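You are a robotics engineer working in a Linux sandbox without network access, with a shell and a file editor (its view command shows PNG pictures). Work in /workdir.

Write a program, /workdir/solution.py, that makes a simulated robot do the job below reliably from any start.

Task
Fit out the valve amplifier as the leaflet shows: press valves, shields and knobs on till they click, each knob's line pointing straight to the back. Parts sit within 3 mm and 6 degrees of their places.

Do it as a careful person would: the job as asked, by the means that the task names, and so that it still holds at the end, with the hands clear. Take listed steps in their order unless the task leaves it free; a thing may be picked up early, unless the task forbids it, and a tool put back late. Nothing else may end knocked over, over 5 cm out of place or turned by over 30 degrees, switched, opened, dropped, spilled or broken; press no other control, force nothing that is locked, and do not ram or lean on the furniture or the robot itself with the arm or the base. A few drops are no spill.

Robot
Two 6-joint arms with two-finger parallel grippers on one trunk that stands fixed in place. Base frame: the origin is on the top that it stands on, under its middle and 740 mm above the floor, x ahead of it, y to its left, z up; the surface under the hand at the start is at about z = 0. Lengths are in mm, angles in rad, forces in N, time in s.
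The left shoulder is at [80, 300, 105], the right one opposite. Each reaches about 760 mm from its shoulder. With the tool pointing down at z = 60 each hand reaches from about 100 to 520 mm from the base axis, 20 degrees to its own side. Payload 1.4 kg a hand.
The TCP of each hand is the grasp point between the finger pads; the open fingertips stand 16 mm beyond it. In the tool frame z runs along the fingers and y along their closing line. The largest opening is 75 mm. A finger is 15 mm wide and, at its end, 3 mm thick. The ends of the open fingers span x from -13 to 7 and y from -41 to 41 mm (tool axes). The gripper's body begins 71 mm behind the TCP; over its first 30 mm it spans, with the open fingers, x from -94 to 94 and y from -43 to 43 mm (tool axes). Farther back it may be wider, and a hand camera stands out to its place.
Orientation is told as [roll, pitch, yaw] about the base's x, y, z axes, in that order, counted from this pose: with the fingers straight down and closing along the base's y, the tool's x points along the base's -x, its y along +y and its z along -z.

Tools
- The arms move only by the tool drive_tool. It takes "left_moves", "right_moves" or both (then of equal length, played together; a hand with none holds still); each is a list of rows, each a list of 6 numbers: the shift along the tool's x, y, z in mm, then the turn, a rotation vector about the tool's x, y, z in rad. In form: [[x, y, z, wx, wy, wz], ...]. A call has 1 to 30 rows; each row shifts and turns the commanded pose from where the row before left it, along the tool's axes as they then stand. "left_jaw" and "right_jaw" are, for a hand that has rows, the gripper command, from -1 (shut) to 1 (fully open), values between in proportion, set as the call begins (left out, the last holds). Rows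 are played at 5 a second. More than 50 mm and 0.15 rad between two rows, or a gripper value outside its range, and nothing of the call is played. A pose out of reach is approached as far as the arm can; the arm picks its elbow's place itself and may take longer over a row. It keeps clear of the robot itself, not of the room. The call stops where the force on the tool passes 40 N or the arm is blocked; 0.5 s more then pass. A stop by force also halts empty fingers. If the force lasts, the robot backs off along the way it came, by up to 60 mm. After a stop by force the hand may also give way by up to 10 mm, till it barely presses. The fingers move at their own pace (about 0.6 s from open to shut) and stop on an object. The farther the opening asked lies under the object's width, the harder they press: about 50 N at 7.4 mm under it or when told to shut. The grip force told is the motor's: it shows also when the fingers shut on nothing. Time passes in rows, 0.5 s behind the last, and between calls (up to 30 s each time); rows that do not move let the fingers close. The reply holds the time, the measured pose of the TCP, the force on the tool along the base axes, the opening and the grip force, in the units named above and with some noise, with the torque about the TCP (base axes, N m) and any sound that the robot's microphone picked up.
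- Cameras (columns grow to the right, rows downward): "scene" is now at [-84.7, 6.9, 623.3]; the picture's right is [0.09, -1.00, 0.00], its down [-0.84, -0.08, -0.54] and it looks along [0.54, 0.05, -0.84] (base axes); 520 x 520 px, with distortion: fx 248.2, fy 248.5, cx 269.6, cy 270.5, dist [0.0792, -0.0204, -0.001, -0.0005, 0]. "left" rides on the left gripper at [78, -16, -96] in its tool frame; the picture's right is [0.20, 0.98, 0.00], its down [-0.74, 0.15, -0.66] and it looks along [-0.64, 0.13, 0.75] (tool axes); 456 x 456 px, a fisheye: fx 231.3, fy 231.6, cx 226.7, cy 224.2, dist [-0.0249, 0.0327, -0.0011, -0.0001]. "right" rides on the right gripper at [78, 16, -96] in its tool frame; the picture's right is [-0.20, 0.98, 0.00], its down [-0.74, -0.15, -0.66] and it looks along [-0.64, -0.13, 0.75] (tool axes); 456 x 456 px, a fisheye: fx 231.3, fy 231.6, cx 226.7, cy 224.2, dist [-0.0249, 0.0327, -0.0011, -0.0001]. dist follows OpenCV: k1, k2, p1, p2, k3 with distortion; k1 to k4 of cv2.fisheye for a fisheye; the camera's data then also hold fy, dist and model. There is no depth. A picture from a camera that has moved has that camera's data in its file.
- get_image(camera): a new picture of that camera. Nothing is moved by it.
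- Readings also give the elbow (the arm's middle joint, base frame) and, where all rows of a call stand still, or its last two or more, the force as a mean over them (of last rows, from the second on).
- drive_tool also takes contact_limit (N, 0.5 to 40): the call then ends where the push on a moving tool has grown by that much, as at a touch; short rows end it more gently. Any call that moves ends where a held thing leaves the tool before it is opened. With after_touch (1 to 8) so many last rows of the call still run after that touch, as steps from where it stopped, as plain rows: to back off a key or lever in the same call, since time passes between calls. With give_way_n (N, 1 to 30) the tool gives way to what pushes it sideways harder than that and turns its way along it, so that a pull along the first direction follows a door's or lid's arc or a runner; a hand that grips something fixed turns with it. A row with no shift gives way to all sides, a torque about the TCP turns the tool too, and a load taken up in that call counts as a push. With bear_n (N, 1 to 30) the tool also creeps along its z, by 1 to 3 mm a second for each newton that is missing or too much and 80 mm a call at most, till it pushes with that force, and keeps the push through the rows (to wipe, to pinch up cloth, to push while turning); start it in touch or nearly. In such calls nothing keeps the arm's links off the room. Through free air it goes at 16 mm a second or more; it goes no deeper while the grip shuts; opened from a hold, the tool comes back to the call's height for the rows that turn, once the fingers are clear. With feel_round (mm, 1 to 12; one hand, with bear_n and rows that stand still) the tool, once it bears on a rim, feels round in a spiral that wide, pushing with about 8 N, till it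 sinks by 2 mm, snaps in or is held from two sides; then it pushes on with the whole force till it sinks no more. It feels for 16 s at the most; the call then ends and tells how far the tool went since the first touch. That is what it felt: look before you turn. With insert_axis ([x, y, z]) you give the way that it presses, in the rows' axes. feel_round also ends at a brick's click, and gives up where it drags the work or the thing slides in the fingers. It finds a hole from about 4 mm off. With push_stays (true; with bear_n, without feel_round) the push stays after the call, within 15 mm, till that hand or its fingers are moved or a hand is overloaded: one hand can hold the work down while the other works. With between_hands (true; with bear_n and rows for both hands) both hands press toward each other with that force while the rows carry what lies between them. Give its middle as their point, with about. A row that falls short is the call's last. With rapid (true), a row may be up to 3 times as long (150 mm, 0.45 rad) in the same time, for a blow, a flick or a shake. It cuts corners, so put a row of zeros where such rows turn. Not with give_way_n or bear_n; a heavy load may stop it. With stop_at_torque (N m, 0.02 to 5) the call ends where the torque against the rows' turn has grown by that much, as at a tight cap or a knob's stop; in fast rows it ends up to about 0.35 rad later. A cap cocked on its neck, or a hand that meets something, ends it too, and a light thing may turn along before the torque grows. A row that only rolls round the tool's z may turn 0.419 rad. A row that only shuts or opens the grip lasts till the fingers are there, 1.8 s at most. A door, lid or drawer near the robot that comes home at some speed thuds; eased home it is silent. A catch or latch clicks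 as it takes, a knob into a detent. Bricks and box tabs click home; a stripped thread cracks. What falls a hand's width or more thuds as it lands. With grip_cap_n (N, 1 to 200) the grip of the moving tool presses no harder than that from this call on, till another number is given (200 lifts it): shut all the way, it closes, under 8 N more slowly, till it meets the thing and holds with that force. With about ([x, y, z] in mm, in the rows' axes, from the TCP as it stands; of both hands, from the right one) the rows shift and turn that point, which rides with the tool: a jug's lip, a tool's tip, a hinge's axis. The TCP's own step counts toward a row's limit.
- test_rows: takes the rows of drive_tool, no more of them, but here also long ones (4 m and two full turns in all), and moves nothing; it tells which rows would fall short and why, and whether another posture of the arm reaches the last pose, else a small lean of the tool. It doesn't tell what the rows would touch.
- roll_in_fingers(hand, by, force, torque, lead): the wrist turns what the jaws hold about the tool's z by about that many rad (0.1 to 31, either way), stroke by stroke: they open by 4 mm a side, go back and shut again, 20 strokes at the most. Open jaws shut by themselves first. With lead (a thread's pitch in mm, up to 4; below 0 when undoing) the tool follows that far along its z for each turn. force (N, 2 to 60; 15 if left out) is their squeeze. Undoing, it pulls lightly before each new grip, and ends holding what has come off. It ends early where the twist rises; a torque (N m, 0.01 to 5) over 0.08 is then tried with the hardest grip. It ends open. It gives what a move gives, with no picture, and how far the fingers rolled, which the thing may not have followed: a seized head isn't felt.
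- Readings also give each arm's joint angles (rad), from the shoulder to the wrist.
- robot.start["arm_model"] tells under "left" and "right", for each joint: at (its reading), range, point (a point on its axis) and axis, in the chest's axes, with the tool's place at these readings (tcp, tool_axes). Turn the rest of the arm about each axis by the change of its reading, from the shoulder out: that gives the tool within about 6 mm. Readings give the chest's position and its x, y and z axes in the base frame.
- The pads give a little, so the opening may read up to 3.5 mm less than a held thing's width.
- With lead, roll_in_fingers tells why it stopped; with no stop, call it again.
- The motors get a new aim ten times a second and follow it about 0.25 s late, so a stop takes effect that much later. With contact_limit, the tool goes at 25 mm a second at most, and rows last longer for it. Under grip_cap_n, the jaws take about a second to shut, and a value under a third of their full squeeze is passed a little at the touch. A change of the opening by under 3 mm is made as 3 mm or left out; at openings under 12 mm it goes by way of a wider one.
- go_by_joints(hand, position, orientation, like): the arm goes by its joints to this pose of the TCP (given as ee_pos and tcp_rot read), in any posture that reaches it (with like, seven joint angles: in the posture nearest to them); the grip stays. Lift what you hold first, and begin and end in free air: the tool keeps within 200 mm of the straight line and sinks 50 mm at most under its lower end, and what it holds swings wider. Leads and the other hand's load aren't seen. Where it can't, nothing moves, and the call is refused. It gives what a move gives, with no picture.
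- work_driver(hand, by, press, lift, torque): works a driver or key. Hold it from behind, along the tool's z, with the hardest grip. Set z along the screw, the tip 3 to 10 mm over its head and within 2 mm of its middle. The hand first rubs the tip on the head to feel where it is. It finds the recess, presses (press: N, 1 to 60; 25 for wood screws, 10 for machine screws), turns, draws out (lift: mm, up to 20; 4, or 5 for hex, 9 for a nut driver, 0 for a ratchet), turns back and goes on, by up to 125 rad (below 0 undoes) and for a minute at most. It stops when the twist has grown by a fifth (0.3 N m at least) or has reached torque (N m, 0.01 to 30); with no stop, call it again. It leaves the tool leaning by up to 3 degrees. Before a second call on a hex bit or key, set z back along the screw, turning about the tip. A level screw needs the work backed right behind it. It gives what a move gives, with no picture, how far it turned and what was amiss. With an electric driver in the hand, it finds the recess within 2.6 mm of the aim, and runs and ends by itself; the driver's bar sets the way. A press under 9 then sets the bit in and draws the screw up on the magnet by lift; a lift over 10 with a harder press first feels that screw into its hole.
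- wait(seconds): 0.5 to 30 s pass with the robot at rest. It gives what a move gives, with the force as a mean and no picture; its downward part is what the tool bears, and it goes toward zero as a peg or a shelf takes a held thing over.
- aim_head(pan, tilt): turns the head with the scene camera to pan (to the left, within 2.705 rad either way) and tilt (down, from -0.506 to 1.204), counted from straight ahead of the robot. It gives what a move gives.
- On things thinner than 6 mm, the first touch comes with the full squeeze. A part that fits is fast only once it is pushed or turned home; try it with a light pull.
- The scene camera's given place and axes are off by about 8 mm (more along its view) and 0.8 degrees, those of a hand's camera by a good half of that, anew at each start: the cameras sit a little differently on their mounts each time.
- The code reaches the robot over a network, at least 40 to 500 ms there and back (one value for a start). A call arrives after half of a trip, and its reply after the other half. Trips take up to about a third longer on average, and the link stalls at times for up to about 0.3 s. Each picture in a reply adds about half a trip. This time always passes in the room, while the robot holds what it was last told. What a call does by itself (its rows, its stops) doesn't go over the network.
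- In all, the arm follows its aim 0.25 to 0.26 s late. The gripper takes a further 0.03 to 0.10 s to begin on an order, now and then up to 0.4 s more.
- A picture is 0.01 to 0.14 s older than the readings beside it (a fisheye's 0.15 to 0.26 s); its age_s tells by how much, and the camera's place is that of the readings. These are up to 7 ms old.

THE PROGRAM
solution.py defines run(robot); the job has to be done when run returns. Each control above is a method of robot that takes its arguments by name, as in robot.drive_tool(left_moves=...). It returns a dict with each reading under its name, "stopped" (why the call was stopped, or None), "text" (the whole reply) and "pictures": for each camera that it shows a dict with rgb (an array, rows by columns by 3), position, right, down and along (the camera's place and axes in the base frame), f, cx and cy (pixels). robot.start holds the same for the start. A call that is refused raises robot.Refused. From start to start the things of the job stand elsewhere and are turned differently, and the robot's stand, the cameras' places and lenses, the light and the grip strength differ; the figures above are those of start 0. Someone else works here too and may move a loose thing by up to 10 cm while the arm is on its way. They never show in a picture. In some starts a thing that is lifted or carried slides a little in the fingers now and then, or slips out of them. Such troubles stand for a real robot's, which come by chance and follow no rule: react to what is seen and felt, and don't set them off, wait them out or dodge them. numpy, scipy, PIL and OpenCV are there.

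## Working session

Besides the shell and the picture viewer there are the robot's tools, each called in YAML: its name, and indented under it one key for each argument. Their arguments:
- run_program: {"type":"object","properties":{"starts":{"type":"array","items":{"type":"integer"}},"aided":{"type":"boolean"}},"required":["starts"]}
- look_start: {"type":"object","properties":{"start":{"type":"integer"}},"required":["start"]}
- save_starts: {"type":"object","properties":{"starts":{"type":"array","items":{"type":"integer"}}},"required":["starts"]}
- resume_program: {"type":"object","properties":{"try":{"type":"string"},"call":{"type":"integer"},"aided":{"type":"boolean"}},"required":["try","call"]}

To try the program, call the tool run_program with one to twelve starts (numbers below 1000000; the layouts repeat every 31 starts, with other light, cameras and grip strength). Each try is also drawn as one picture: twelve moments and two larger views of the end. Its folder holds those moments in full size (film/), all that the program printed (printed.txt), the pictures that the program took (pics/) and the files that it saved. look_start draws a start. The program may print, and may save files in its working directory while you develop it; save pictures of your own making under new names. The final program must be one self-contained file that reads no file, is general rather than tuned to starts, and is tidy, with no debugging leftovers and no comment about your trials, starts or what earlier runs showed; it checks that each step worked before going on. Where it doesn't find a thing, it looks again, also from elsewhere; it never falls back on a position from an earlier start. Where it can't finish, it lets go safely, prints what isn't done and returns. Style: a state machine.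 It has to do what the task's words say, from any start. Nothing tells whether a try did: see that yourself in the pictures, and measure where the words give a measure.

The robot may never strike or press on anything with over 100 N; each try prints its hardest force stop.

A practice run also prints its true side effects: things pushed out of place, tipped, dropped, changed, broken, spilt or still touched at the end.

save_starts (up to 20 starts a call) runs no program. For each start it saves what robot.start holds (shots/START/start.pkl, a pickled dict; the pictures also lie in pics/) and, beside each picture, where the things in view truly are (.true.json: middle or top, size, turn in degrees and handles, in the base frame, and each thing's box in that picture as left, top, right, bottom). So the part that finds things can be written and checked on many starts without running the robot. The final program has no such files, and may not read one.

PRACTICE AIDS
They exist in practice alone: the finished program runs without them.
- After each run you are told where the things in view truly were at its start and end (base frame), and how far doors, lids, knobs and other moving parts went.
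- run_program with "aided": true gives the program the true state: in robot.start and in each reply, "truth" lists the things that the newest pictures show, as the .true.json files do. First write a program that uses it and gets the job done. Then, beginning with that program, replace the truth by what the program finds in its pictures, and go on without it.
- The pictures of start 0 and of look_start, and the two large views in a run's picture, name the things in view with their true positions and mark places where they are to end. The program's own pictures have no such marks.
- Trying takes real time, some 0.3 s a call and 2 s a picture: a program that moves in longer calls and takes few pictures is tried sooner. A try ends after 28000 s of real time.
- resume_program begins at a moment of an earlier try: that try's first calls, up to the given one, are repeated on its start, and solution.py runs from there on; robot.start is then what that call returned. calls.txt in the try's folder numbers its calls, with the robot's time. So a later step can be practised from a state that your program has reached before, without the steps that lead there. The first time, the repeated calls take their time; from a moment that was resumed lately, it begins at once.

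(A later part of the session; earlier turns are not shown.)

```bash
cd /workdir && cat src/a_geometry.py src/b_*.py
```

```text
import base64
import copy
import zlib
from contextlib import suppress

import cv2
import numpy as np
from scipy.optimize import least_squares
from scipy.spatial.transform import Rotation

DEG = np.pi / 180
EX, EY, EZ = np.eye(3)


# ---------------------------------------------------------------- geometry

def rot(v):
    return cv2.Rodrigues(np.asarray(v, float))[0]


def rotvec(R):
    return Rotation.from_matrix(R).as_rotvec()


def pose(R=np.eye(3), p=(0, 0, 0)):
    R, p = np.asarray(R, float), np.asarray(p, float)
    T = np.zeros(np.broadcast_shapes(R.shape[:-2], p.shape[:-1]) + (4, 4))
    T[..., :3, :3], T[..., :3, 3], T[..., 3, 3] = R, p, 1
    return T


def inv(T):
    R = np.swapaxes(T[..., :3, :3], -1, -2)
    return pose(R, -(R @ T[..., :3, 3:])[..., 0])


def apply(T, X):
    return np.asarray(X, float) @ np.swapaxes(T[..., :3, :3], -1, -2) + T[..., None, :3, 3] \
        if T.ndim > 2 else np.asarray(X, float) @ T[:3, :3].T + T[:3, 3]


def moved(T, shift):
    return pose(T[..., :3, :3], T[..., :3, 3] + shift)


def nudged(T, x):
    """T turned by the rotation vector x[:3] and shifted by x[3:], in its own axes."""
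    return T @ pose(rot(x[:3]), x[3:])


def norm(v):
    return np.sqrt(np.square(v).sum(-1))


def unit(v):
    v = np.asarray(v, float)
    return v / (norm(v)[..., None] + 1e-12)


def wrap(angle):
    return (angle + np.pi) % (2 * np.pi) - np.pi


def turn(axis, angle):
    """Rotations about a coordinate axis (0, 1 or 2) for an array of angles."""
    c, s = np.cos(angle), np.sin(angle)
    i, j = (axis + 1) % 3, (axis + 2) % 3
    R = np.zeros(np.shape(angle) + (3, 3))
    R[..., axis, axis], R[..., i, i], R[..., j, j], R[..., i, j], R[..., j, i] = 1, c, c, -s, s
    return R


def frame_along(axis, hint=(0.8, 0.6, 0)):
    """Rotations that take z to the given axes, and x as near to the hint as can be."""
    y = unit(np.cross(axis, hint))
    return np.stack([np.cross(y, axis), y, axis], -1)


def swing(a, b):
    """The least rotation that takes the direction a to b."""
    normal = np.cross(a, b)
    return rot(unit(normal) * np.arctan2(norm(normal), a @ b))


# ---------------------------------------------------------------- kinematics
# Joints: azimuth, shoulder, elbow, wrist pitch, wrist yaw, roll; the frame sits under the arm's base axis.

SIDE = {'left': 1.0, 'right': -1.0}
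DOWN = np.diag([-1.0, 1.0, -1.0])
JOINT_AXIS = (2, 1, 1, 1, 2, 0)
JOINT_AT = np.array([[0, 0, 0], [20, 0, 105], [0, 0, 264], [245, 0, 60], [74, 0, 0], [0, 0, 0]], float)
JOINT_LOW = np.array([-2.3, -1.535, -0.95, -1.535, -1.3, -2.059])
JOINT_HIGH = np.array([2.3, 2.059, 1.483, 1.535, 1.3, 2.059])
FLANGE = pose([[0, 0, 1], [0, 1, 0], [-1, 0, 0]], [166.3, 0, -44])
LINK_MASSES = [(1, (0, 0, 189), 1.4), (2, (177, 0, 43), 0.9), (3, (74, 0, 0), 0.45), (4, (35, 0, 0), 0.35),
               (5, (76, 0, -4), 0.6)]


def links(q):
    """Frames of the six links and of the tool, for joint angles (..., 6)."""
    T, frames = np.eye(4), []
    for i in range(6):
        T = T @ pose(turn(JOINT_AXIS[i], q[..., i]), JOINT_AT[i])
        frames.append(T)
    return np.stack(frames + [T @ FLANGE], -3)


def joint_axes(frames):
    return np.stack([frames[..., i, :3, JOINT_AXIS[i]] for i in range(6)], -2)


def jacobian(frames, point):
    """Rows 0 to 2: how the joints move a point that rides on the tool; rows 3 to 5: how they turn it."""
    axes = joint_axes(frames)
    return np.swapaxes(np.concatenate([np.cross(axes, point[..., None, :] - frames[..., :6, :3, 3]), axes], -1), -1, -2)


def gravity_torque(frames):
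    axes, torque = joint_axes(frames), 0
    for link, at, mass in LINK_MASSES:
        lever = (frames[..., link, :3, :] @ [*at, 1])[..., None, :] - frames[..., :6, :3, 3]
        torque = torque + (np.arange(6) <= link) * (axes * np.cross(lever, -9.81e-3 * mass * EZ)).sum(-1)
    return torque


def solve_joints(T):
    """Joint angles for tool poses (..., 4, 4); where a pose is out of reach, the elbow is out of range."""
    upper, fore, bend = 264.0, np.hypot(245, 60), np.arctan2(60, 245)
    x, z = T[..., :3, 0], T[..., :3, 2]
    wrist = T[..., :3, 3] - 166.3 * z - 44.0 * x - 105 * EZ
    azimuth = np.arctan2(wrist[..., 1], wrist[..., 0])
    axes = turn(2, azimuth)
    out, side = axes[..., 0], axes[..., 1]
    yaw = np.arcsin(np.clip((z * side).sum(-1), -1, 1))
    pitch = np.arctan2(-z[..., 2], (z * out).sum(-1))
    normal = out * np.sin(pitch)[..., None] + EZ * np.cos(pitch)[..., None]
    roll = np.arctan2((x * np.cross(normal, z)).sum(-1), -(x * normal).sum(-1))
    reach, height = norm(wrist[..., :2]) - 20 - 74 * np.cos(pitch), wrist[..., 2] + 74 * np.sin(pitch)
    span = np.hypot(reach, height)
    cosine = (upper ** 2 + span ** 2 - fore ** 2) / (2 * upper * span)
    shoulder = np.arctan2(reach, height) - np.arccos(np.clip(cosine, -1, 1))
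    slope = np.arctan2(upper * np.cos(shoulder) - height, reach - upper * np.sin(shoulder)) + bend
    return np.stack([azimuth, shoulder, slope - shoulder, pitch - slope, yaw, roll], -1)


def joint_margin(q):
    return np.minimum(q - JOINT_LOW, JOINT_HIGH - q).min(-1)


def tool_axes(heading, tilt=0.0, lean=0.0):
    """Fingers down with the camera behind, facing heading; tilt swings them forward, lean to the left."""
    heading, tilt, lean = np.broadcast_arrays(heading, tilt, lean)
    return turn(2, heading) @ turn(0, lean) @ turn(1, -tilt) @ DOWN


def camera_mount(side):
    along, right = unit([-0.6433, 0.1332 * side, 0.7539]), np.array([0.203 * side, 0.9792, 0])
    right = unit(right - along * (along @ right))
    return pose(np.column_stack([right, np.cross(along, right), along]), [78.25, -16.2 * side, -96.1])


# ---------------------------------------------------------------- cameras

def given_pose(picture):
    u, _, vt = np.linalg.svd(np.column_stack([picture['right'], picture['down'], picture['along']]))
    return pose(u @ vt, picture['position'])


def sample(image, uv, method=cv2.INTER_LINEAR):
    uv = np.asarray(uv, np.float32)
    flat = uv.reshape(-1, 2)
    padded = np.concatenate([flat, np.zeros((-len(flat) % 512, 2), np.float32)]).reshape(-1, 512, 2)
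    values = cv2.remap(image, padded, None, method).reshape(-1, *image.shape[2:])
    return values[:len(flat)].reshape(uv.shape[:-1] + image.shape[2:])


class View:
    """A picture, with its lens and the pose T of its camera."""

    def __init__(self, picture, T):
        self.rgb, self.T = np.asarray(picture['rgb']), T
        self.focal = np.array([picture['f'], picture['fy']])
        self.centre = np.array([picture['cx'], picture['cy']])
        self.dist = np.asarray(picture['dist'], float)
        self.fisheye = picture['model'] == 'fisheye'
        self.level = np.log(self.rgb[::4, ::4] + np.float32(10)).mean()

    @property
    def eye(self):
        return self.T[:3, 3]

    def within(self, frame):
        """The same view, told in another frame."""
        view = copy.copy(self)
        view.T = inv(frame) @ self.T
        return view

    def project(self, X, T=None):
        T = self.T if T is None else T
        c, k = (np.asarray(X, float) - T[:3, 3]) @ T[:3, :3], self.dist
        if self.fisheye:
            r = norm(c[..., :2]) + 1e-9
            t = np.arctan2(r, c[..., 2])
            t2 = np.minimum(t * t, 2.5)
            ab = c[..., :2] * (t * (1 + t2 * (k[0] + t2 * (k[1] + t2 * (k[2] + t2 * k[3])))) / r)[..., None]
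        else:
            ab = c[..., :2] / np.maximum(c[..., 2:], 1e-3)
            r2 = np.minimum(np.square(ab).sum(-1, keepdims=True), 3.0)
            tangential = k[[3, 2]]
            ab = ab * (1 + r2 * (k[0] + r2 * (k[1] + r2 * k[4])) + 2 * (ab @ tangential)[..., None]) + r2 * tangential
        return ab * self.focal + self.centre

    def rays(self, uv):
        ab, k = (np.asarray(uv, float) - self.centre) / self.focal, self.dist
        if self.fisheye:
            r = norm(ab)[..., None] + 1e-9
            t = r
            for _ in range(6):
                t2 = t * t
                t = r / (1 + t2 * (k[0] + t2 * (k[1] + t2 * (k[2] + t2 * k[3]))))
            d = np.concatenate([ab / r * np.sin(t), np.cos(t)], -1)
        else:
            ab = cv2.undistortPoints(ab.reshape(-1, 1, 2), np.eye(3), k).reshape(ab.shape)
            d = unit(np.concatenate([ab, np.ones_like(ab[..., :1])], -1))
        return d @ self.T[:3, :3].T

    def on_plane(self, uv, z):
        d = self.rays(uv)
        return self.eye + d * (z - self.eye[2]) / d[..., 2:]

    def inside(self, uv, border=4):
        within = ((uv > border) & (uv < self.rgb.shape[0] - 1 - border)).all(-1)
        return within & (norm(uv - self.centre) < 268 - border) if self.fisheye else within


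# ---------------------------------------------------------------- the amplifier
# The world frame sits on the table under the middle of the chassis, x towards its back.

DECK = 55.0
LARGE_SOCKETS = [np.array([56.0, y, DECK + 12]) for y in (55, 0, -55)]
SMALL_SOCKETS = [np.array([0.0, y, DECK + 8]) for y in (55, 0, -55)]
SHAFTS = [np.array([-60.0, y, DECK + 16]) for y in (105, 35, -35, -105)]

# The lettering on the deck, one bit a cell, seen from above with the back at the top.
PRINT_CELL, PRINT_CORNER, PRINT_SHAPE = 0.5, np.array([48.0, 170.0]), (290, 680)
PRINT_BITS = (
    'c-rmU&uZgF9Kdm@G8rGts6EvSinWj6WiK|?TE~5j?Hf4cP=~mYf}y%B6}>xgA7NjhAR(xFaIF^z$p{sEizR%BOdU<-Ke0z!Y>?_6y8ONi*_~PT'
    'gJwn!URG<4gCGckAP9o~<JzmQ-OVUoe&I=OMK%3-;{B<q`f8||Rz;Z8_3!bC%GJfmB0u^NJX7y6(X7>wKFlQb=M5@QZPZEL=SQ0f8g#}uyjY{N'
    '#pSKWyX(sqyy)>_foi$YdV;w67?ZON8n<qrcz1K99(laHLsI_bdlRnijkn8>TXYg_mrtg2=oZ*hbA##|w3(vG7M-MMoEvTZgv#}MOg3oJNKyU;'
    'jZ<`h@}qCY!l1Lj<b1vSuzfLed2fSS^NA-RCI3NrvqgP`X|zU(9M0UoUJgpv98aF+Kd9GU6xT-;?UxNIlE9@~RPCEGmHzeXRM2@L+>S6;5-s@V'
    '1wjx5K@bE%5ClOG1VIq=r6(A=oc_dz$0HF%hAu9DbwpG~#_>@_5H=_|9@^zOR2Xf1OSoRS#%bTsM0SbwGM_FQahNOgFKirDlT#{bI#ns9(|M$?'
    'r_(dXh)<C1+LOK&m|{LuzCEP_Y9;D3)l7f3xm1C0B0_D^r#^N3fYLlBA0T`h3<Ha(mZFH)ltpn(ist^z_k*XYo(Bz6)OoP2Fh$!tG~G#2#I;5g'
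    '`Mz%l6E_daB`IoC+oEc$sGiTFSdzNwRodwf*T{uxTXdnQCWBURieB1w;5fG98u?z1MvAVMAEtZCZ&6EKqFR56I(bncMV+C)I;e)oKWxz&#){Gv'
    'oK=RI@AM6^Ik|b#*Qd{WJG53)lrTm6%L~nQpYjx;IhAON>PmY5yW2fw(7v1V=D#`-NK$Qc<PBGqX}mq<7253zeYbBIdC`4^?OLtf?Y{53hT$Cx'
    '?e*Gid7&C9>QGmdkAj}mv4kaA5F8=B_fJF)f}sCNl~R=%ea(GfMj!ZsD8^m(?M;(?nuAOVzU{&lmXTWQs53421`$aO7CmPlyf_;bM%g{BblB%k'
    'npVN(qbiHy4tw2AyC5nwGAQXVqt<m%^b?CBpJimd;GXhf2DL2~t#pc_?9m8L1{I55DY?p^>_b<gSoH54gnduV_t~5O1X=KX41ypCf*=TjAP9mW'
    '2!bF8f*=TjAP9mW2!f!0R^{|kW}?SgWkKJKwP{FAUsuV?M7b=LxUcG5vLB^_J<fc@5xpiF`)HIljp;D5wC$86X&52p-Twbsz|+3(Wl=k%L*^ka'
    'j1^LwTfN=HJ9>+Zo^}9rK1Y2!45SW=N<?Z}yBXXJ?w2UpiwZjW&KqP<=M!N+MQnv$SPcfXm*@|R1L(=wA9tDM_ZwI2hdyC(LFIH$w^OKfeUH%9'
    '^Zw-v=8tEiEb25=gWXdx{tP`|qUu4^i$<A+_->5!m_<9wJ>4xIMb~#r^uY3MZ$9d=GsIo+zcUX>;!1-^udMp+kNEZ&8Q=eE?LYm=$7UAwf0KgS'
    'E{j&vD<y3PeKMW<w>Jl#9i)R-qs%9f(Q$>E?4DL6I-JwpD~cynoGsqoP<=0YRjrOP_o?==)JDubSSpn@GfEiLQp7NR%^g4?2!bH!3-51D_+x+')
# Patches of the print that are matched: x, y, half height, half width.
PATCHES = np.array(
    [(-9.6, y, 8, w) for y, w in ((140, 16), (122, 14), (104, 16))]
    + [(-9.6, y, 6, w) for y, w in ((-104, 16), (-122, 14), (-140, 16))]
    + [(31, y, 5, w) for y, w in ((55, 21), (0, 17), (-55, 17))]
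    + [(-23, y, 5.5, 9) for y in (55, 0, -55)]
    + [(-83.5, y, 6, w) for y, w in ((105, 14), (35, 14), (-35, 19), (-105, 20))]
    + [p for _, y, _ in SHAFTS for p in ((-44.5, y, 5.5, 13), (-61, y + 16, 15, 5.5), (-61, y - 16, 15, 5.5))])


def deck_grid(pad=0):
    x, y = np.meshgrid(*(PRINT_CORNER[i] - PRINT_CELL * np.arange(-pad, PRINT_SHAPE[i] + pad) for i in (0, 1)),
                       indexing='ij')
    return np.stack([x, y, np.full_like(x, DECK)], -1)


def draw_print():
    bits = np.unpackbits(np.frombuffer(zlib.decompress(base64.b85decode(PRINT_BITS)), np.uint8))
    ink, grid = bits.reshape(PRINT_SHAPE).astype(float), deck_grid()
    for shaft in SHAFTS:
        for angle in np.arange(-135, 136, 27) * DEG:
            tick = np.abs((grid - shaft) @ turn(2, angle) - 17.5 * EX) / PRINT_CELL
            ink += np.clip(3.5 - tick[..., 0], 0, 1) * np.clip(1.3 - tick[..., 1], 0, 1)
    return cv2.GaussianBlur(ink.astype(np.float32), (0, 0), 0.8)


PRINT = draw_print()


def peak(scores):
    """The best score of a table and its row and column, to a fraction of a cell."""
    _, best, _, (c, r) = cv2.minMaxLoc(scores)
    if not (0 < r < scores.shape[0] - 1 and 0 < c < scores.shape[1] - 1):
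        return -1.0, np.zeros(2)
    vertex = [0.5 * (a - b) / min(a + b - 2 * best, -1e-9) for a, _, b in (scores[r - 1:r + 2, c], scores[r, c - 1:c + 2])]
    return best, np.array([r, c]) + vertex


def patch_scores(view, T, search):
    """For each patch in a view whose pose is about T: its place, and how well it fits at each shift up to search."""
    pad = int(search / PRINT_CELL)
    seen = sample(view.rgb[..., 1].astype(np.float32), view.project(deck_grid(pad), T), cv2.INTER_CUBIC)
    ink = cv2.GaussianBlur(PRINT, (0, 0), 1.5) if search > 5 else PRINT
    for patch in PATCHES:
        place = np.array([*patch[:2], DECK])
        if view.inside(view.project(place, T), 5):
            (r0, c0), (r1, c1) = (np.round((PRINT_CORNER - patch[:2] + s * patch[2:]) / PRINT_CELL).astype(int)
                                  for s in (-1, 1))
            yield place, cv2.matchTemplate(seen[r0:r1 + 2 * pad, c0:c1 + 2 * pad], ink[r0:r1, c0:c1], cv2.TM_CCOEFF_NORMED)


def match_print(view, T, search):
    """The places on the deck and in the picture of the patches that are found."""
    places, pixels = [], []
    for place, scores in patch_scores(view, T, search):
        score, at = peak(scores)
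        if score > 0.55:
            places.append(place)
            pixels.append(view.project(place - [*(at * PRINT_CELL - search), 0], T))
    return np.reshape(places, (-1, 3)), np.reshape(pixels, (-1, 2))


def print_shift(view, search=60):
    """The shift of a roughly known camera that most patches agree on."""
    votes = np.zeros((int(2 * search / PRINT_CELL) + 1,) * 2, np.float32)
    for _, scores in patch_scores(view, view.T, search):
        votes += cv2.dilate((scores - 0.45).clip(0), np.ones((17, 17)))
    return np.array([*(peak(cv2.GaussianBlur(votes, (0, 0), 4))[1] * PRINT_CELL - search), 0])


def track_print(view, spread):
    """Refines a view's pose, known to the covariance spread, on the print.

    Gives the pose, the number of patches that agree with it and their information matrix."""
    prior, x = np.linalg.cholesky(np.linalg.inv(spread)).T, np.zeros(6)
    doubt = np.sqrt(np.trace(spread[3:, 3:]) + 200 ** 2 * np.trace(spread[:3, :3]))
    if doubt > 5:
        x[3:] = print_shift(view) @ view.T[:3, :3]
    for search, slack in ((14, 4.0), (7, 1.5), (3, 0.5), (2, 0.3))[0 if doubt > 5 else 1 if doubt > 1.5 else 2:]:
        places, pixels = match_print(view, nudged(view.T, x), search)
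        if len(places) < 3:
            return view.T, 0, np.zeros((6, 6))

        def misfit(x):
            return (view.project(places, nudged(view.T, x)) - pixels) / slack

        for _ in range(8):
            error = misfit(x)
            slope = np.stack([(misfit(x + d) - error).ravel() / 1e-5 for d in 1e-5 * np.eye(6)], 1)
            weight = np.repeat(1 / (1 + np.square(error).sum(1) / 2), 2)
            information = slope.T @ (weight[:, None] * slope)
            x = x - np.linalg.solve(information + prior.T @ prior, slope.T @ (weight * error.ravel()) + prior.T @ prior @ x)
    return nudged(view.T, x), int((norm(error) * slack < 0.8).sum()), information


def level_grid(low, high, cell, height):
    x, y = np.meshgrid(*(np.arange(a, b + 1, cell) for a, b in zip(low, high)), indexing='ij')
    return np.stack([x, y, np.full(x.shape, height)], -1)


def best_outline(image, grid, outline, half, yaws):
    """The score and the level pose at which outline(x, y), a table of weights, fits an image on a grid best."""
    cell, found = grid[1, 0, 0] - grid[0, 0, 0], []
    for yaw in yaws * DEG:
        model = outline(*np.moveaxis(level_grid(-half, half, cell, 0) @ turn(2, yaw), -1, 0)[:2]).astype(np.float32)
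        score, at = peak(cv2.matchTemplate(image.astype(np.float32), model, cv2.TM_CCORR))
        found.append((score / model.clip(0).sum(), yaw, *(grid[0, 0, :2] + half + cell * at)))
    score, yaw, x, y = max(found)
    return score, pose(turn(2, yaw), [x, y, 0])


def locate_amplifier(view):
    """The world frame in the base frame, from the red deck in a view of the scene camera, or None."""
    def outline(x, y):
        deck, front = (np.abs(x) < 95) & (np.abs(y) < 170), (x > -135) & (x < -95) & (np.abs(y) < 170)
        return np.where(deck, 1.0 * ((x < 10) | (np.abs(y) < 80)), np.where(front, 0, -1.5))

    grid = level_grid((60, -440), (560, 440), 4.0, DECK)
    r, g, b = np.moveaxis(sample(view.rgb, view.project(grid)).astype(np.float32) + 4, -1, 0)
    redness = np.log(r * b / g ** 2)
    red = (redness > 0.5 * np.percentile(redness, 95)) & (r > 1.3 * g)
    score, world = best_outline(red, grid, outline, np.array([140, 210]), np.arange(-30, 31, 3))
    return world if score > 0.4 else None


# ---------------------------------------------------------------- calibration

class Calibration:
    """Where an arm's hand truly is for given readings; learnt from pictures of the print.

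    Its values: joint offsets, sag per unit of gravity torque, backlash, camera mount and the pose of the base."""
    MEAN = np.concatenate([np.zeros(6), np.array([0, 0.04, 0.04, 0.24, 0.6, 0.16]) * DEG,
                           np.array([0.17, 0.03, 0.03, 0.03, 0.07, 0.07]) * DEG, np.zeros(12)])
    SPREAD = np.concatenate([np.array([0.8, 0.8, 0.8, 2.5, 1.2, 1.5]) * DEG, np.array([0.01, 0.03, 0.04, 0.1, 0.15, 0.1]) * DEG,
                             np.full(6, 0.02 * DEG), [0.5 * DEG] * 3, [4.0] * 3, [0.8 * DEG] * 2, [3 * DEG, 15, 15, 3]])
    NOISE = np.diag(np.square([0.08 * DEG] * 3 + [0.3] * 3))

    def __init__(self, side, base):
        self.nominal_mount, self.nominal_base = camera_mount(side), base
        self.values, self.covariance = self.MEAN.copy(), np.diag(self.SPREAD ** 2)
        self.samples = []

    @property
    def mount(self):
        return nudged(self.nominal_mount, self.values[18:24])

    @property
    def base(self):
        return nudged(self.nominal_base, self.values[24:])

    def joint_error(self, q, slack):
        v = self.values
        return v[:6] + v[6:12] * gravity_torque(links(q)) - v[12:18] * slack

    def frames(self, q, slack=0.0):
        return self.base @ links(q + self.joint_error(q, slack))

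    def readings_for(self, T, slack=0.0):
        true = solve_joints(inv(self.base) @ T)
        return true - self.joint_error(true - self.joint_error(true, slack), slack)

    def camera(self, q, slack):
        """The camera's pose, and how it turns and shifts, in its own axes, with each of the values."""
        frames = self.frames(q, slack)
        T, base, torque = frames[6] @ self.mount, self.base, gravity_torque(links(q))
        by_joints = np.roll(jacobian(frames, T[:3, 3]), 3, 0)
        by_base = np.block([[base[:3, :3], np.zeros((3, 3))],
                            [np.cross(base[:3, :3].T, T[:3, 3] - base[:3, 3]).T, base[:3, :3]]])
        own = np.kron(np.eye(2), T[:3, :3].T)
        return T, np.hstack([own @ by_joints, own @ by_joints * torque, -own @ by_joints * slack, np.eye(6), own @ by_base])

    def learn(self, q, slack, T, information):
        weight = np.linalg.inv(np.linalg.inv(information + 1e-4 * np.eye(6)) + self.NOISE)
        self.samples = self.samples[:20] + self.samples[20:][-40:] + [(q, slack, T, weight)]
        for _ in range(3 if len(self.samples) < 8 else 1):
            normal, pull = np.diag(self.SPREAD ** -2), (self.MEAN - self.values) / self.SPREAD ** 2
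            for k, (q, slack, T, weight) in enumerate(self.samples):
                model, slope = self.camera(q, slack)
                gap = inv(model) @ T
                error = np.concatenate([rotvec(gap[:3, :3]), gap[:3, 3]])
                if 5 < len(self.samples) != k + 1:
                    weight = weight / (1 + error @ weight @ error / 30)
                normal, pull = normal + slope.T @ weight @ slope, pull + slope.T @ weight @ error
            self.covariance = np.linalg.inv(normal)
            self.values = self.values + self.covariance @ pull
```

```bash
cd /workdir && cat src/c_space.py src/d_arm.py src/e_parts.py
```

```text
# ---------------------------------------------------------------- free space

def spheres(radius, *spans):
    """Spheres (x, y, z, radius) on a grid; each span is a number or (first, last, count)."""
    axes = [np.linspace(*span) if isinstance(span, tuple) else [span] for span in spans]
    return np.stack(np.meshgrid(*axes, [radius]), -1).reshape(-1, 4)


# A finger's slices along the tool's z: z, back edge, thickness.
FINGER_SLICES = [(14, -10, 4), (10, -15, 5), (5, -19, 6), (0, -23, 7), (-6, -27, 9), (-13, -33, 11), (-21, -39, 14),
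                 (-31, -48, 18), (-43, -58, 23)]
FINGER = np.concatenate([spheres(t / 2, (5 - t / 2, back + t / 2, 4), t / 2, z) for z, back, t in FINGER_SLICES])
PALM = np.concatenate([spheres(16, (-12, -88, 4), (-32, 32, 4), -67), spheres(32, -44, 0, (-95, -170, 4)),
                       spheres(18, -82, 0, -90)])
# Spheres that ride on the links, by link.
LINK_SPHERES = {0: spheres(48, (0, 20, 2), 0, (45, 105, 2)), 1: spheres(42, 0, 0, (50, 264, 6)),
                2: np.concatenate([spheres(36, (20, 200, 6), 0, 58), spheres(42, 245, 0, 60)]),
                3: np.concatenate([spheres(35, 74, 0, (0, 70, 3)), spheres(35, 35, 0, 45)])}


def hand_spheres(side, opening):
    finger = FINGER + [0, opening / 2, 0, 0]
    slider = spheres(15, (-10, -55, 3), opening / 2 + 12, -62)
    camera = np.concatenate([spheres(21, 82, -17 * side, -104), spheres(10, (55, -5, 5), -8 * side, -114)])
    return np.concatenate([finger, finger * [1, -1, 1, 1], slider, slider * [1, -1, 1, 1], PALM, camera])


class Box:
    def __init__(self, T, half):
        self.T, self.half, self.centre, self.reach = T, np.asarray(half, float), T[:3, 3], norm(np.asarray(half))

    def distance(self, X):
        d = np.abs((X - self.centre) @ self.T[:3, :3]) - self.half
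        return norm(np.maximum(d, 0)) + np.minimum(d.max(-1), 0)


def block(low, high):
    return Box(pose(p=np.add(low, high) / 2), np.subtract(high, low) / 2)


class Rod:
    def __init__(self, start, end, radius):
        self.centre, self.axis, self.half = np.add(start, end) / 2, unit(np.subtract(end, start)), norm(np.subtract(end, start)) / 2
        self.radius, self.reach = radius, np.hypot(self.half, radius)

    def distance(self, X):
        d = X - self.centre
        along = d @ self.axis
        out, over = np.sqrt(np.maximum(np.square(d).sum(-1) - along ** 2, 0)) - self.radius, np.abs(along) - self.half
        return np.hypot(np.maximum(out, 0), np.maximum(over, 0)) + np.minimum(np.maximum(out, over), 0)


class Cluster:
    def __init__(self, balls):
        self.points, self.radii, self.centre = balls[:, :3], balls[:, 3], balls[:, :3].mean(0)
        self.reach = (norm(self.points - self.centre) + self.radii).max()

    def distance(self, X):
        square = np.square(X).sum(1)[:, None] - 2 * X @ self.points.T + np.square(self.points).sum(1)
        return (np.sqrt(square.clip(0)) - self.radii).min(1)


def gaps(X, radii, obstacles, far=30.0):
    """How far each of the spheres with centres X (..., 3) stays from the obstacles and the table, up to far."""
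    flat, radii = X.reshape(-1, 3), np.broadcast_to(radii, X.shape[:-1]).ravel()
    gap, square = np.minimum(flat[:, 2] - radii, far), np.square(flat).sum(1)
    low, high = flat.min(0), flat.max(0)
    for obstacle in obstacles:
        c = obstacle.centre
        if norm(c - c.clip(low, high)) < obstacle.reach + far + 50:
            near = np.flatnonzero(square - 2 * flat @ c + c @ c < np.square(far + radii + obstacle.reach))
            gap[near] = np.minimum(gap[near], obstacle.distance(flat[near]) - radii[near])
    return gap.reshape(X.shape[:-1])


# What the hand must stay clear of on its own arm, by link; None is the frame of the base.
OWN_BODY = {None: [block([-60, -96, -10], [37, 96, 55])],
            0: [Rod([-10, 0, 0], [-10, 0, 120], 55)],
            1: [Rod([0, -26, 0], [0, 26, 0], 44), Rod([0, 0, 0], [0, 0, 264], 33)]}
AMPLIFIER = [block([-97, -171, 0], [96, 171, DECK]), block([-110, -171, 10], [-90, 171, 45]),
             block([13, 88, DECK], [87, 160, 113]), block([13, -160, DECK], [87, -88, 113]),
             *(Rod(p * [1, 1, 0], p, r) for r, places in ((17.5, LARGE_SOCKETS), (12.5, SMALL_SOCKETS), (6, SHAFTS))
               for p in places)]
LEAFLET = Box(pose(turn(1, 19 * DEG), [266, 0, 130]), [6, 300, 146])
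LEADS = [block([120, -535, 0], [197, -406, 14]), block([-35, -535, 0], [120, -410, 4])]


class Space:
    """The room for one arm, with its present opening and load, among a list of obstacles."""

    def __init__(self, arm, obstacles, opening=None, load=None):
        self.arm, self.obstacles = arm, obstacles
        self.hand = hand_spheres(arm.side, arm.opening if opening is None else opening)
        if load is not None:
            self.hand = np.concatenate([self.hand, load])

    def gaps(self, q):
        """For joint angles (n, 6): the gaps of the hand's spheres, and the least of the links' and on the own arm."""
        frames = self.arm.cal.frames(q)
        hand, wrist = apply(frames[:, 6], self.hand[:, :3]), apply(frames[:, 3], LINK_SPHERES[3][:, :3])
        room = np.min([gaps(apply(frames[:, link], LINK_SPHERES[link][:, :3]), LINK_SPHERES[link][:, 3], self.obstacles).min(1)
                       for link in (1, 2, 3)], 0)
        outer = self.hand[:, 3] > 6
        X, radii = np.concatenate([hand[:, outer], wrist], 1), np.concatenate([self.hand[outer, 3], LINK_SPHERES[3][:, 3]])
        for link, solids in OWN_BODY.items():
            local = apply(inv(self.arm.cal.base if link is None else frames[:, link]), X)
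            for solid in solids:
                room = np.minimum(room, 4 * ((solid.distance(local) - radii).min(1) - 9))
        return gaps(hand, self.hand[:, 3], self.obstacles), room

    def clearances(self, q):
        """The room of the fingers, of the rest of the hand with its load, of the links, and within the joints' ranges."""
        hand, room = self.gaps(q)
        return np.column_stack([hand[:, :2 * len(FINGER)].min(1), hand[:, 2 * len(FINGER):].min(1), room, 400 * joint_margin(q)])

    def route(self, start, goal, rng, margin=14.0):
        """Joint angles from start to goal with straight, clear ways between them, or None."""
        ends = np.array([start, goal])
        at_ends = self.clearances(ends)

        def free(q):
            wanted = (at_ends - 0.5 + 0.08 * travel(q[:, None] - ends)[..., None]).min(1).clip(max=margin)
            return (self.clearances(q) > wanted).all(1)

        def open_way(a, b):
            q = np.linspace(a, b, int(travel(b - a) / 14) + 2)
            return free(q[len(q) // 8::4]).all() and free(q).all()

        if open_way(start, goal):
            return [start, goal]
        trees = [[start]], [[goal]]
        for attempt in range(300):
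            spread = min(0.15 + attempt / 100, 1.0) * np.array([0.5, 0.6, 0.6, 1, 0.7, 0.7])
            side = attempt % 2
            centre = trees[side][rng.integers(len(trees[side]))][-1] if attempt % 6 > 3 else \
                start + rng.uniform(-0.1, 1.1) * (goal - start)
            choices = centre + spread * (rng.normal(size=(6, 6)) - [0, 0.5, 0.5, 0, 0, 0])
            for q in choices[free(choices)][:1]:
                nearest = [min(tree, key=lambda way: travel(way[-1] - q)) for tree in trees]
                linked = [open_way(way[-1], q) for way in nearest]
                if all(linked):
                    return shortened(nearest[0] + [q] + nearest[1][::-1], open_way, rng)
                for tree, way, reached in zip(trees, nearest, linked):
                    if reached:
                        tree.append(way + [q])
        return None


def travel(dq):
    """About how far the hand moves, in mm, for a change of the joint angles."""
    return norm(dq * [400, 400, 400, 250, 180, 130])


def shortened(way, open_way, rng):
    for _ in range(12):
        if len(way) < 3:
            break
        i, j = np.sort(rng.choice(len(way) - 1, 2, replace=False))
        a, b = (way[k] + rng.choice([end, rng.random()]) * (way[k + 1] - way[k]) for k, end in ((i, 0), (j, 1)))
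        if open_way(a, b):
            way = way[:i + 1] + [a, b] + way[j + 1:]
            way = way[:1] + [q for before, q in zip(way, way[1:]) if travel(q - before) > 1e-6]
    return way


# ---------------------------------------------------------------- the arms

class Setback(Exception):
    """A step did not work; the state machine looks again and tries anew."""


class NoWay(Setback):
    """An arm can't get somewhere; it has touched nothing."""


class Arm:
    """One arm: its readings, its command, and moves that make up for the friction in its joints."""
    STIFFNESS = np.array([80, 80, 80, 10, 10, 10.0])
    MOST_LEAD = 0.26

    def __init__(self, robot, name, world):
        self.robot, self.name, self.side = robot, name, SIDE[name]
        self.root = pose(p=[60, 300 * self.side, 0])
        self.cal = Calibration(self.side, inv(world) @ self.root)
        self.rest = solve_joints(pose(tool_axes(0.9 * self.side, 0.6), turn(2, 0.9 * self.side) @ [260, 0, 250]))
        self.slack, self.q = np.zeros(6), self.joints_in(robot.start)
        self.command, self.correction, self.clicked, self.popped = self.q, np.eye(4), False, False
        self.note(robot.start)

    def joints_in(self, reply):
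        R = Rotation.from_euler('xyz', reply[self.name + '_tcp_rot']).as_matrix() @ DOWN
        return solve_joints(inv(self.root) @ pose(R, reply[self.name + '_ee_pos']))

    def pass_through(self, q):
        self.slack, self.q = (self.slack + (q - self.q) / Calibration.MEAN[12:18]).clip(-1, 1), q

    def note(self, reply):
        self.reply = reply
        self.pass_through(self.joints_in(reply))
        self.opening = reply[self.name + '_width']
        self.clicked |= 'snap' in reply['text'] or 'click' in reply['text']
        self.popped |= 'heard: pop' in reply['text']

    @property
    def T(self):
        return self.correction @ self.cal.frames(self.q, self.slack)[6]

    def readings_for(self, T, slack=0.0):
        return self.cal.readings_for(inv(self.correction) @ T, slack)

    @staticmethod
    def friction(q):
        """How far each joint stays behind its command when it moves up, and when it moves down."""
        torque = gravity_torque(links(q))
        width = [6, 5, 1, 12, 9, 11.5] + np.abs(torque) * [0, 1.8, 3.1, 6, 12, 0]
        return 1e-3 * (np.array([width, -width]) - torque * [0, 0.3, 0.5, 1, 7, 0])

    def look(self, pushing=False):
        """A picture of the hand's camera. Where the print shows, it gives the camera's pose, and a free arm learns from it."""
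        picture = self.robot.get_image(camera=self.name)['pictures'][self.name]
        T, slope = self.cal.camera(self.q, self.slack)
        view, spread = View(picture, T), slope @ self.cal.covariance @ slope.T + self.cal.NOISE * (40 if pushing else 1)
        for doubt in (1, 10):
            tracked, view.patches, information = track_print(view, doubt * spread)
            if view.patches >= 5:
                view.T = tracked
                break
        if view.patches >= 8 and not pushing:
            self.cal.learn(self.q, self.slack, tracked, information)
        if view.patches >= 5 and not pushing:
            self.correction = tracked @ inv(self.cal.camera(self.q, self.slack)[0])
        view.arm, view.tool = self, view.T @ inv(self.cal.mount)
        view.doubt = 0.35 if view.patches >= 8 else 0.7 if view.patches >= 5 else 3.0 if pushing else 1.4
        return view

    def rows(self, commands):
        """Rows that lead through joint commands, in whole tenths of a mm and mrad, and the command that they end at."""
        aim, rows = links(self.command)[6], []
        for goal in links(np.reshape(commands, (-1, 6)))[:, 6]:
            step = inv(aim) @ goal
            shift, spin = step[:3, 3].round(1), rotvec(step[:3, :3]).round(3)
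            rows.append([*map(float, shift), *map(float, spin)])
            aim = aim @ pose(rot(spin), shift)
        return rows, solve_joints(aim)

    def play(self, commands, still=0, opening=None, **options):
        """Plays joint commands as rows, then some rows that stand still."""
        if opening is not None:
            options[self.name + '_jaw'] = float(np.clip(opening / 37.5 - 1, -1, 1))
        while True:
            batch, commands = commands[:28], commands[28:]
            rows, last = self.rows(batch)
            reply = self.robot.drive_tool(**options, **{self.name + '_moves': rows + [[0.0] * 6] * still * (not commands)})
            stopped = reply['stopped'] or 'out of reach' in reply['text'] and 'out of reach'
            if len(batch) > 3 and not stopped:
                self.pass_through(self.joints_in(reply) + batch[-4] - batch[-1])
            self.note(reply)
            self.command = self.q if stopped else last
            if stopped:
                raise (Setback if reply['stopped'] else NoWay)(f'the {self.name} arm was stopped: {stopped}')
            if not commands:
                return

    def commands_along(self, way, pace):
        """Commands at most pace mm apart that take the joints along a way, each leading by its friction."""
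        way, steps = [self.q, *way[1:]], []
        for a, b in zip(way, way[1:]):
            turning = norm((b - a)[[0, 4, 5]]) + abs((b - a)[1:4].sum())
            count = int(max(travel(b - a) / pace, turning / 0.09)) + 1
            steps += list(np.linspace(a, b, count + 1)[1:])
        lead, commands = self.command - self.q, []
        for a, b in zip([self.q] + steps, steps):
            lead = lead + (np.where(b > a, *self.friction(b)) - lead) * np.minimum(np.abs(b - a) / 0.003, 1) ** 2
            commands.append(b + lead)
        return self.within_limits(commands)

    def within_limits(self, commands):
        """The commands, kept inside the joints' ranges and split into steps that a row can take."""
        commands, steps = list(np.clip(commands, JOINT_LOW + 0.02, JOINT_HIGH - 0.02)), []
        for a, b, row in zip([self.command] + commands, commands, np.array(self.rows(commands)[0])):
            steps += list(np.linspace(a, b, int(max(norm(row[:3]) / 45, norm(row[3:]) / 0.135)) + 2)[1:])
        return steps

    def can_follow(self, way):
        commands = self.commands_along(way, 30)
        picked = commands[::-1][::len(commands) // 30 + 1][::-1]
        return 'short' not in self.robot.test_rows(**{self.name + '_moves': self.rows(picked)[0]})['text']

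    def follow(self, way, pace=30, **options):
        commands = self.commands_along(way, pace)
        if travel(way[-1] - self.q) > 150:
            self.correction = np.eye(4)
        self.play(commands, 2, **options)
        if len(commands) > 2 and travel(way[-1] - way[-2]) > 20:
            self.recall_command(commands[-1] - commands[-2])

    def glide(self, way, **options):
        """Follows a way through free air, at whose end the command can't be farther off than the friction holds it."""
        for _ in range(3):
            self.follow(way, **options)
            up, down = self.friction(self.q)
            self.command = self.q + (self.command - self.q).clip(down - 0.004, up + 0.004)
            if travel(way[-1] - self.q) < 9:
                return
            way = [self.q, way[-1]]

    def line(self, T, start=None):
        """Joint angles along the straight line of the tool to T."""
        start = self.T if start is None else start
        shift, spin = T[:3, 3] - start[:3, 3], rotvec(T[:3, :3] @ start[:3, :3].T)
        fractions = np.linspace(0, 1, int(max(norm(shift) / 8, norm(spin) / 0.06)) + 2)
        poses = np.array([pose(rot(f * spin) @ start[:3, :3], start[:3, 3] + f * shift) for f in fractions])
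        q = self.readings_for(poses)
        if joint_margin(q).min() < -0.15:
            raise NoWay(f'the {self.name} arm does not reach that far')
        return list(self.readings_for(poses, np.sign(q[-1] - q[-2])))

    def lead_to_move(self, direction):
        """The lead at which joints move in a direction; for direction 0, the middle of their friction."""
        up, down = self.friction(self.q)
        return (up + down) / 2 + direction * (up - down) / 2

    def recall_command(self, step):
        """Rows only tell steps, so the reckoned command drifts; joints that have just moved show where it truly is."""
        miss = self.command - self.q - self.lead_to_move(np.sign(step))
        self.command = self.command - 0.35 * miss.clip(-0.02, 0.02) * (np.abs(step) > 0.006)

    def slope(self, point):
        return jacobian(self.cal.frames(self.q), apply(self.T, point))[:3]

    def wrist_step(self, point, goal):
        """Turns of the shoulder and the wrist that bring a point of the tool to the goal, and the wrist's share in mm."""
        slope, step = self.slope(point), np.zeros(6)
        step[[1, 3, 4]] = np.linalg.solve(slope[:, [1, 3, 4]], goal - apply(self.T, point))
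        return step, (step * norm(slope.T))[3:5]

    def aim(self, point, goal, within=0.4, tries=10):
        """Turns the wrist till the shoulder alone would lower the point onto the goal; gives the miss that is left."""
        extra = np.zeros(6)
        for attempt in range(tries + 1):
            step, miss = self.wrist_step(point, goal)
            if np.abs(miss).max() < within or attempt == tries:
                return norm(miss)
            step[1], step[3:5] = 0, step[3:5] * (np.abs(miss) > 0.8 * within)
            before, direction = self.q, np.sign(step)
            self.step_to(self.q + step + self.lead_to_move(direction) + extra * (direction * extra > 0))
            short = step - (self.q - before)
            extra = np.where(direction * short > 0, extra * (direction * extra > 0) + short, 0)
            self.recall_command(self.q - before)

    def step_to(self, command, rows=1):
        self.play(self.within_limits(list(np.linspace(self.command, command, rows + 1)[1:])), still=2)

    def raised(self, T, point, rise):
        """The tool's pose from which the shoulder alone lowers a point of it by rise, to end at T."""
        q = self.readings_for(T)
        q[1] += rise / jacobian(self.cal.frames(q), apply(T, point))[2, 1]
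        return self.correction @ self.cal.frames(q)[6]

    def push(self, T, point, force):
        """Pushes down with a point of the tool, which keeps its height and otherwise takes the pose T."""
        q = self.readings_for(moved(T, (apply(self.T, point) - apply(T, point))[2] * EZ), self.slack)
        self.step_to(q + self.lead_to_move(0) + self.push_lead(q, apply(self.T, point), force), 3)

    def push_till_click(self, T, point, forces):
        with suppress(Setback):
            for force in forces:
                if not self.clicked:
                    self.push(T, point, force)

    def relax(self):
        self.step_to(self.q + self.lead_to_move(0), 4)

    def sink(self, point, height):
        """Takes a point of the tool to a height by the shoulder alone; all other joints rest in their friction."""
        step = np.eye(6)[1] * (height - apply(self.T, point)[2]) / self.slope(point)[2, 1]
        self.step_to(self.q + self.lead_to_move(np.sign(step)))
        self.step_to(self.command + step, int(abs(height - apply(self.T, point)[2]) / 2.5) + 1)

    def push_lead(self, q, point, force):
        """The lead that makes the joints at q push straight down with a force, at a point of the world."""
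        frames = self.cal.frames(q)
        return -force * jacobian(frames, np.asarray(point))[..., 2, :] / 1000 * (1 / self.STIFFNESS + self.cal.values[6:12])

    def push_limit(self, q, point):
        """The hardest push that the joints at q can lead by."""
        lead = self.push_lead(q, point, 1.0)
        spare = np.where(lead > 0, JOINT_HIGH - q, q - JOINT_LOW) - 0.04
        return (spare.clip(0, self.MOST_LEAD) / (np.abs(lead) + 1e-9)).min(-1)

    def grip(self, opening, force=200):
        self.play([], still=1, opening=opening, grip_cap_n=force)

    def solids(self, q=None, opening=None, margin=18.0):
        """The arm as an obstacle."""
        frames = self.cal.frames(self.q if q is None else q)
        groups = [(frames[link], balls) for link, balls in LINK_SPHERES.items()]
        groups.append((frames[6], hand_spheres(self.side, self.opening if opening is None else opening)))
        return [Cluster(np.column_stack([apply(T, balls[:, :3]), balls[:, 3] + margin])) for T, balls in groups]


# ---------------------------------------------------------------- the parts

SPINS = pose(turn(2, np.arange(0, 360, 10) * DEG))


class Kind:
    """A kind of part. Its frame sits in its foot, with z along its axis and, on a knob, x along its line.

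    width is what the fingers meet at the given heights. Above its seat, the foot is carried at lift and lands on a
    rim at entry. A push of trial sinks it well below the rim if it has found its way in; one of snap takes it home."""

    def __init__(self, name, length, radius, width, heights, lift, entry, trial, snap):
        self.name, self.length, self.radius, self.width = name, length, radius, width
        self.lift, self.entry, self.trial, self.snap = lift, entry, trial, snap
        height, tilt, depth = (g.ravel() for g in np.meshgrid(heights, np.arange(-180, 180, 7.5) * DEG, (0, 6, 11)))
        self.grasps = pose(tool_axes(0, tilt), height[:, None] * EZ) @ pose(p=3 * EX - depth[:, None] * EZ)
        self.fitting = (height - (16 - depth) * np.cos(tilt) - 7.5 * np.abs(np.sin(tilt)) > 5.4) & (np.abs(tilt) < 68 * DEG)
        self.costs = 0.15 * depth + 0.08 * np.abs(height - heights[0]) + 3 * np.square(tilt - 0.1).clip(max=1)


RECTIFIER = Kind('rectifier', 89, 19, 37, (52, 58), 22, 11, 13, 27)
POWER = Kind('power valve', 85, 16, 29.5, (56, 48, 66), 22, 11, 13, 27)
PREAMP = Kind('preamp valve', 58, 10.5, 21, (36, 28, 44), 18, 7.5, 13, 20)
SHIELD = Kind('shield', 62, 14, 28, (44, 32, 53), 66, 6, 0, 32)
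KNOB = Kind('knob', 18, 13.5, 21, (11.5, 13.5, 15.5), 24, 13, 0, 25)
KINDS = [RECTIFIER, POWER, PREAMP, SHIELD, KNOB]


class Part:
    def __init__(self, kind, T):
        self.kind, self.T, self.tries = kind, T, 0

    @property
    def axis(self):
        return self.T[:3, 2]

    @property
    def ends(self):
        return apply(self.T, [[0, 0, 0], [0, 0, self.kind.length]])

    @property
    def centre(self):
        return self.ends.mean(0)

    @property
    def tilt(self):
        return np.arccos(np.clip(self.T[2, 2], -1, 1))

    def placed(self, centre, axis):
        R = swing(self.axis, axis) @ self.T[:3, :3]
        return Part(self.kind, pose(R, centre - self.kind.length / 2 * axis))

    def stands_at(self, seat):
        return self.kind is seat.kind and self.tilt < 15 * DEG and norm((self.ends[0] - seat.ends[0])[:2]) < 6

    def solid(self):
        return Rod(*self.ends, self.kind.radius)

    def balls(self):
        r, length = self.kind.radius, self.kind.length
        return np.column_stack([apply(self.T, np.outer(np.linspace(0.6 * r, length - 0.6 * r, 5), EZ)), [r] * 5])


def seats(kind, places, height):
    return [Part(kind, pose(p=[x, y, DECK + height])) for x, y, _ in places]


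# The leaflet's steps; within each, the seats that are farthest from the parts come first.
STEPS = [seats(RECTIFIER, LARGE_SOCKETS[:1], 0.5), seats(POWER, LARGE_SOCKETS[:0:-1], 0.5),
         seats(PREAMP, SMALL_SOCKETS[::-1], 0), seats(SHIELD, SMALL_SOCKETS, 1), seats(KNOB, SHAFTS, 2)]
SEATS = [seat for step in STEPS for seat in step]
```

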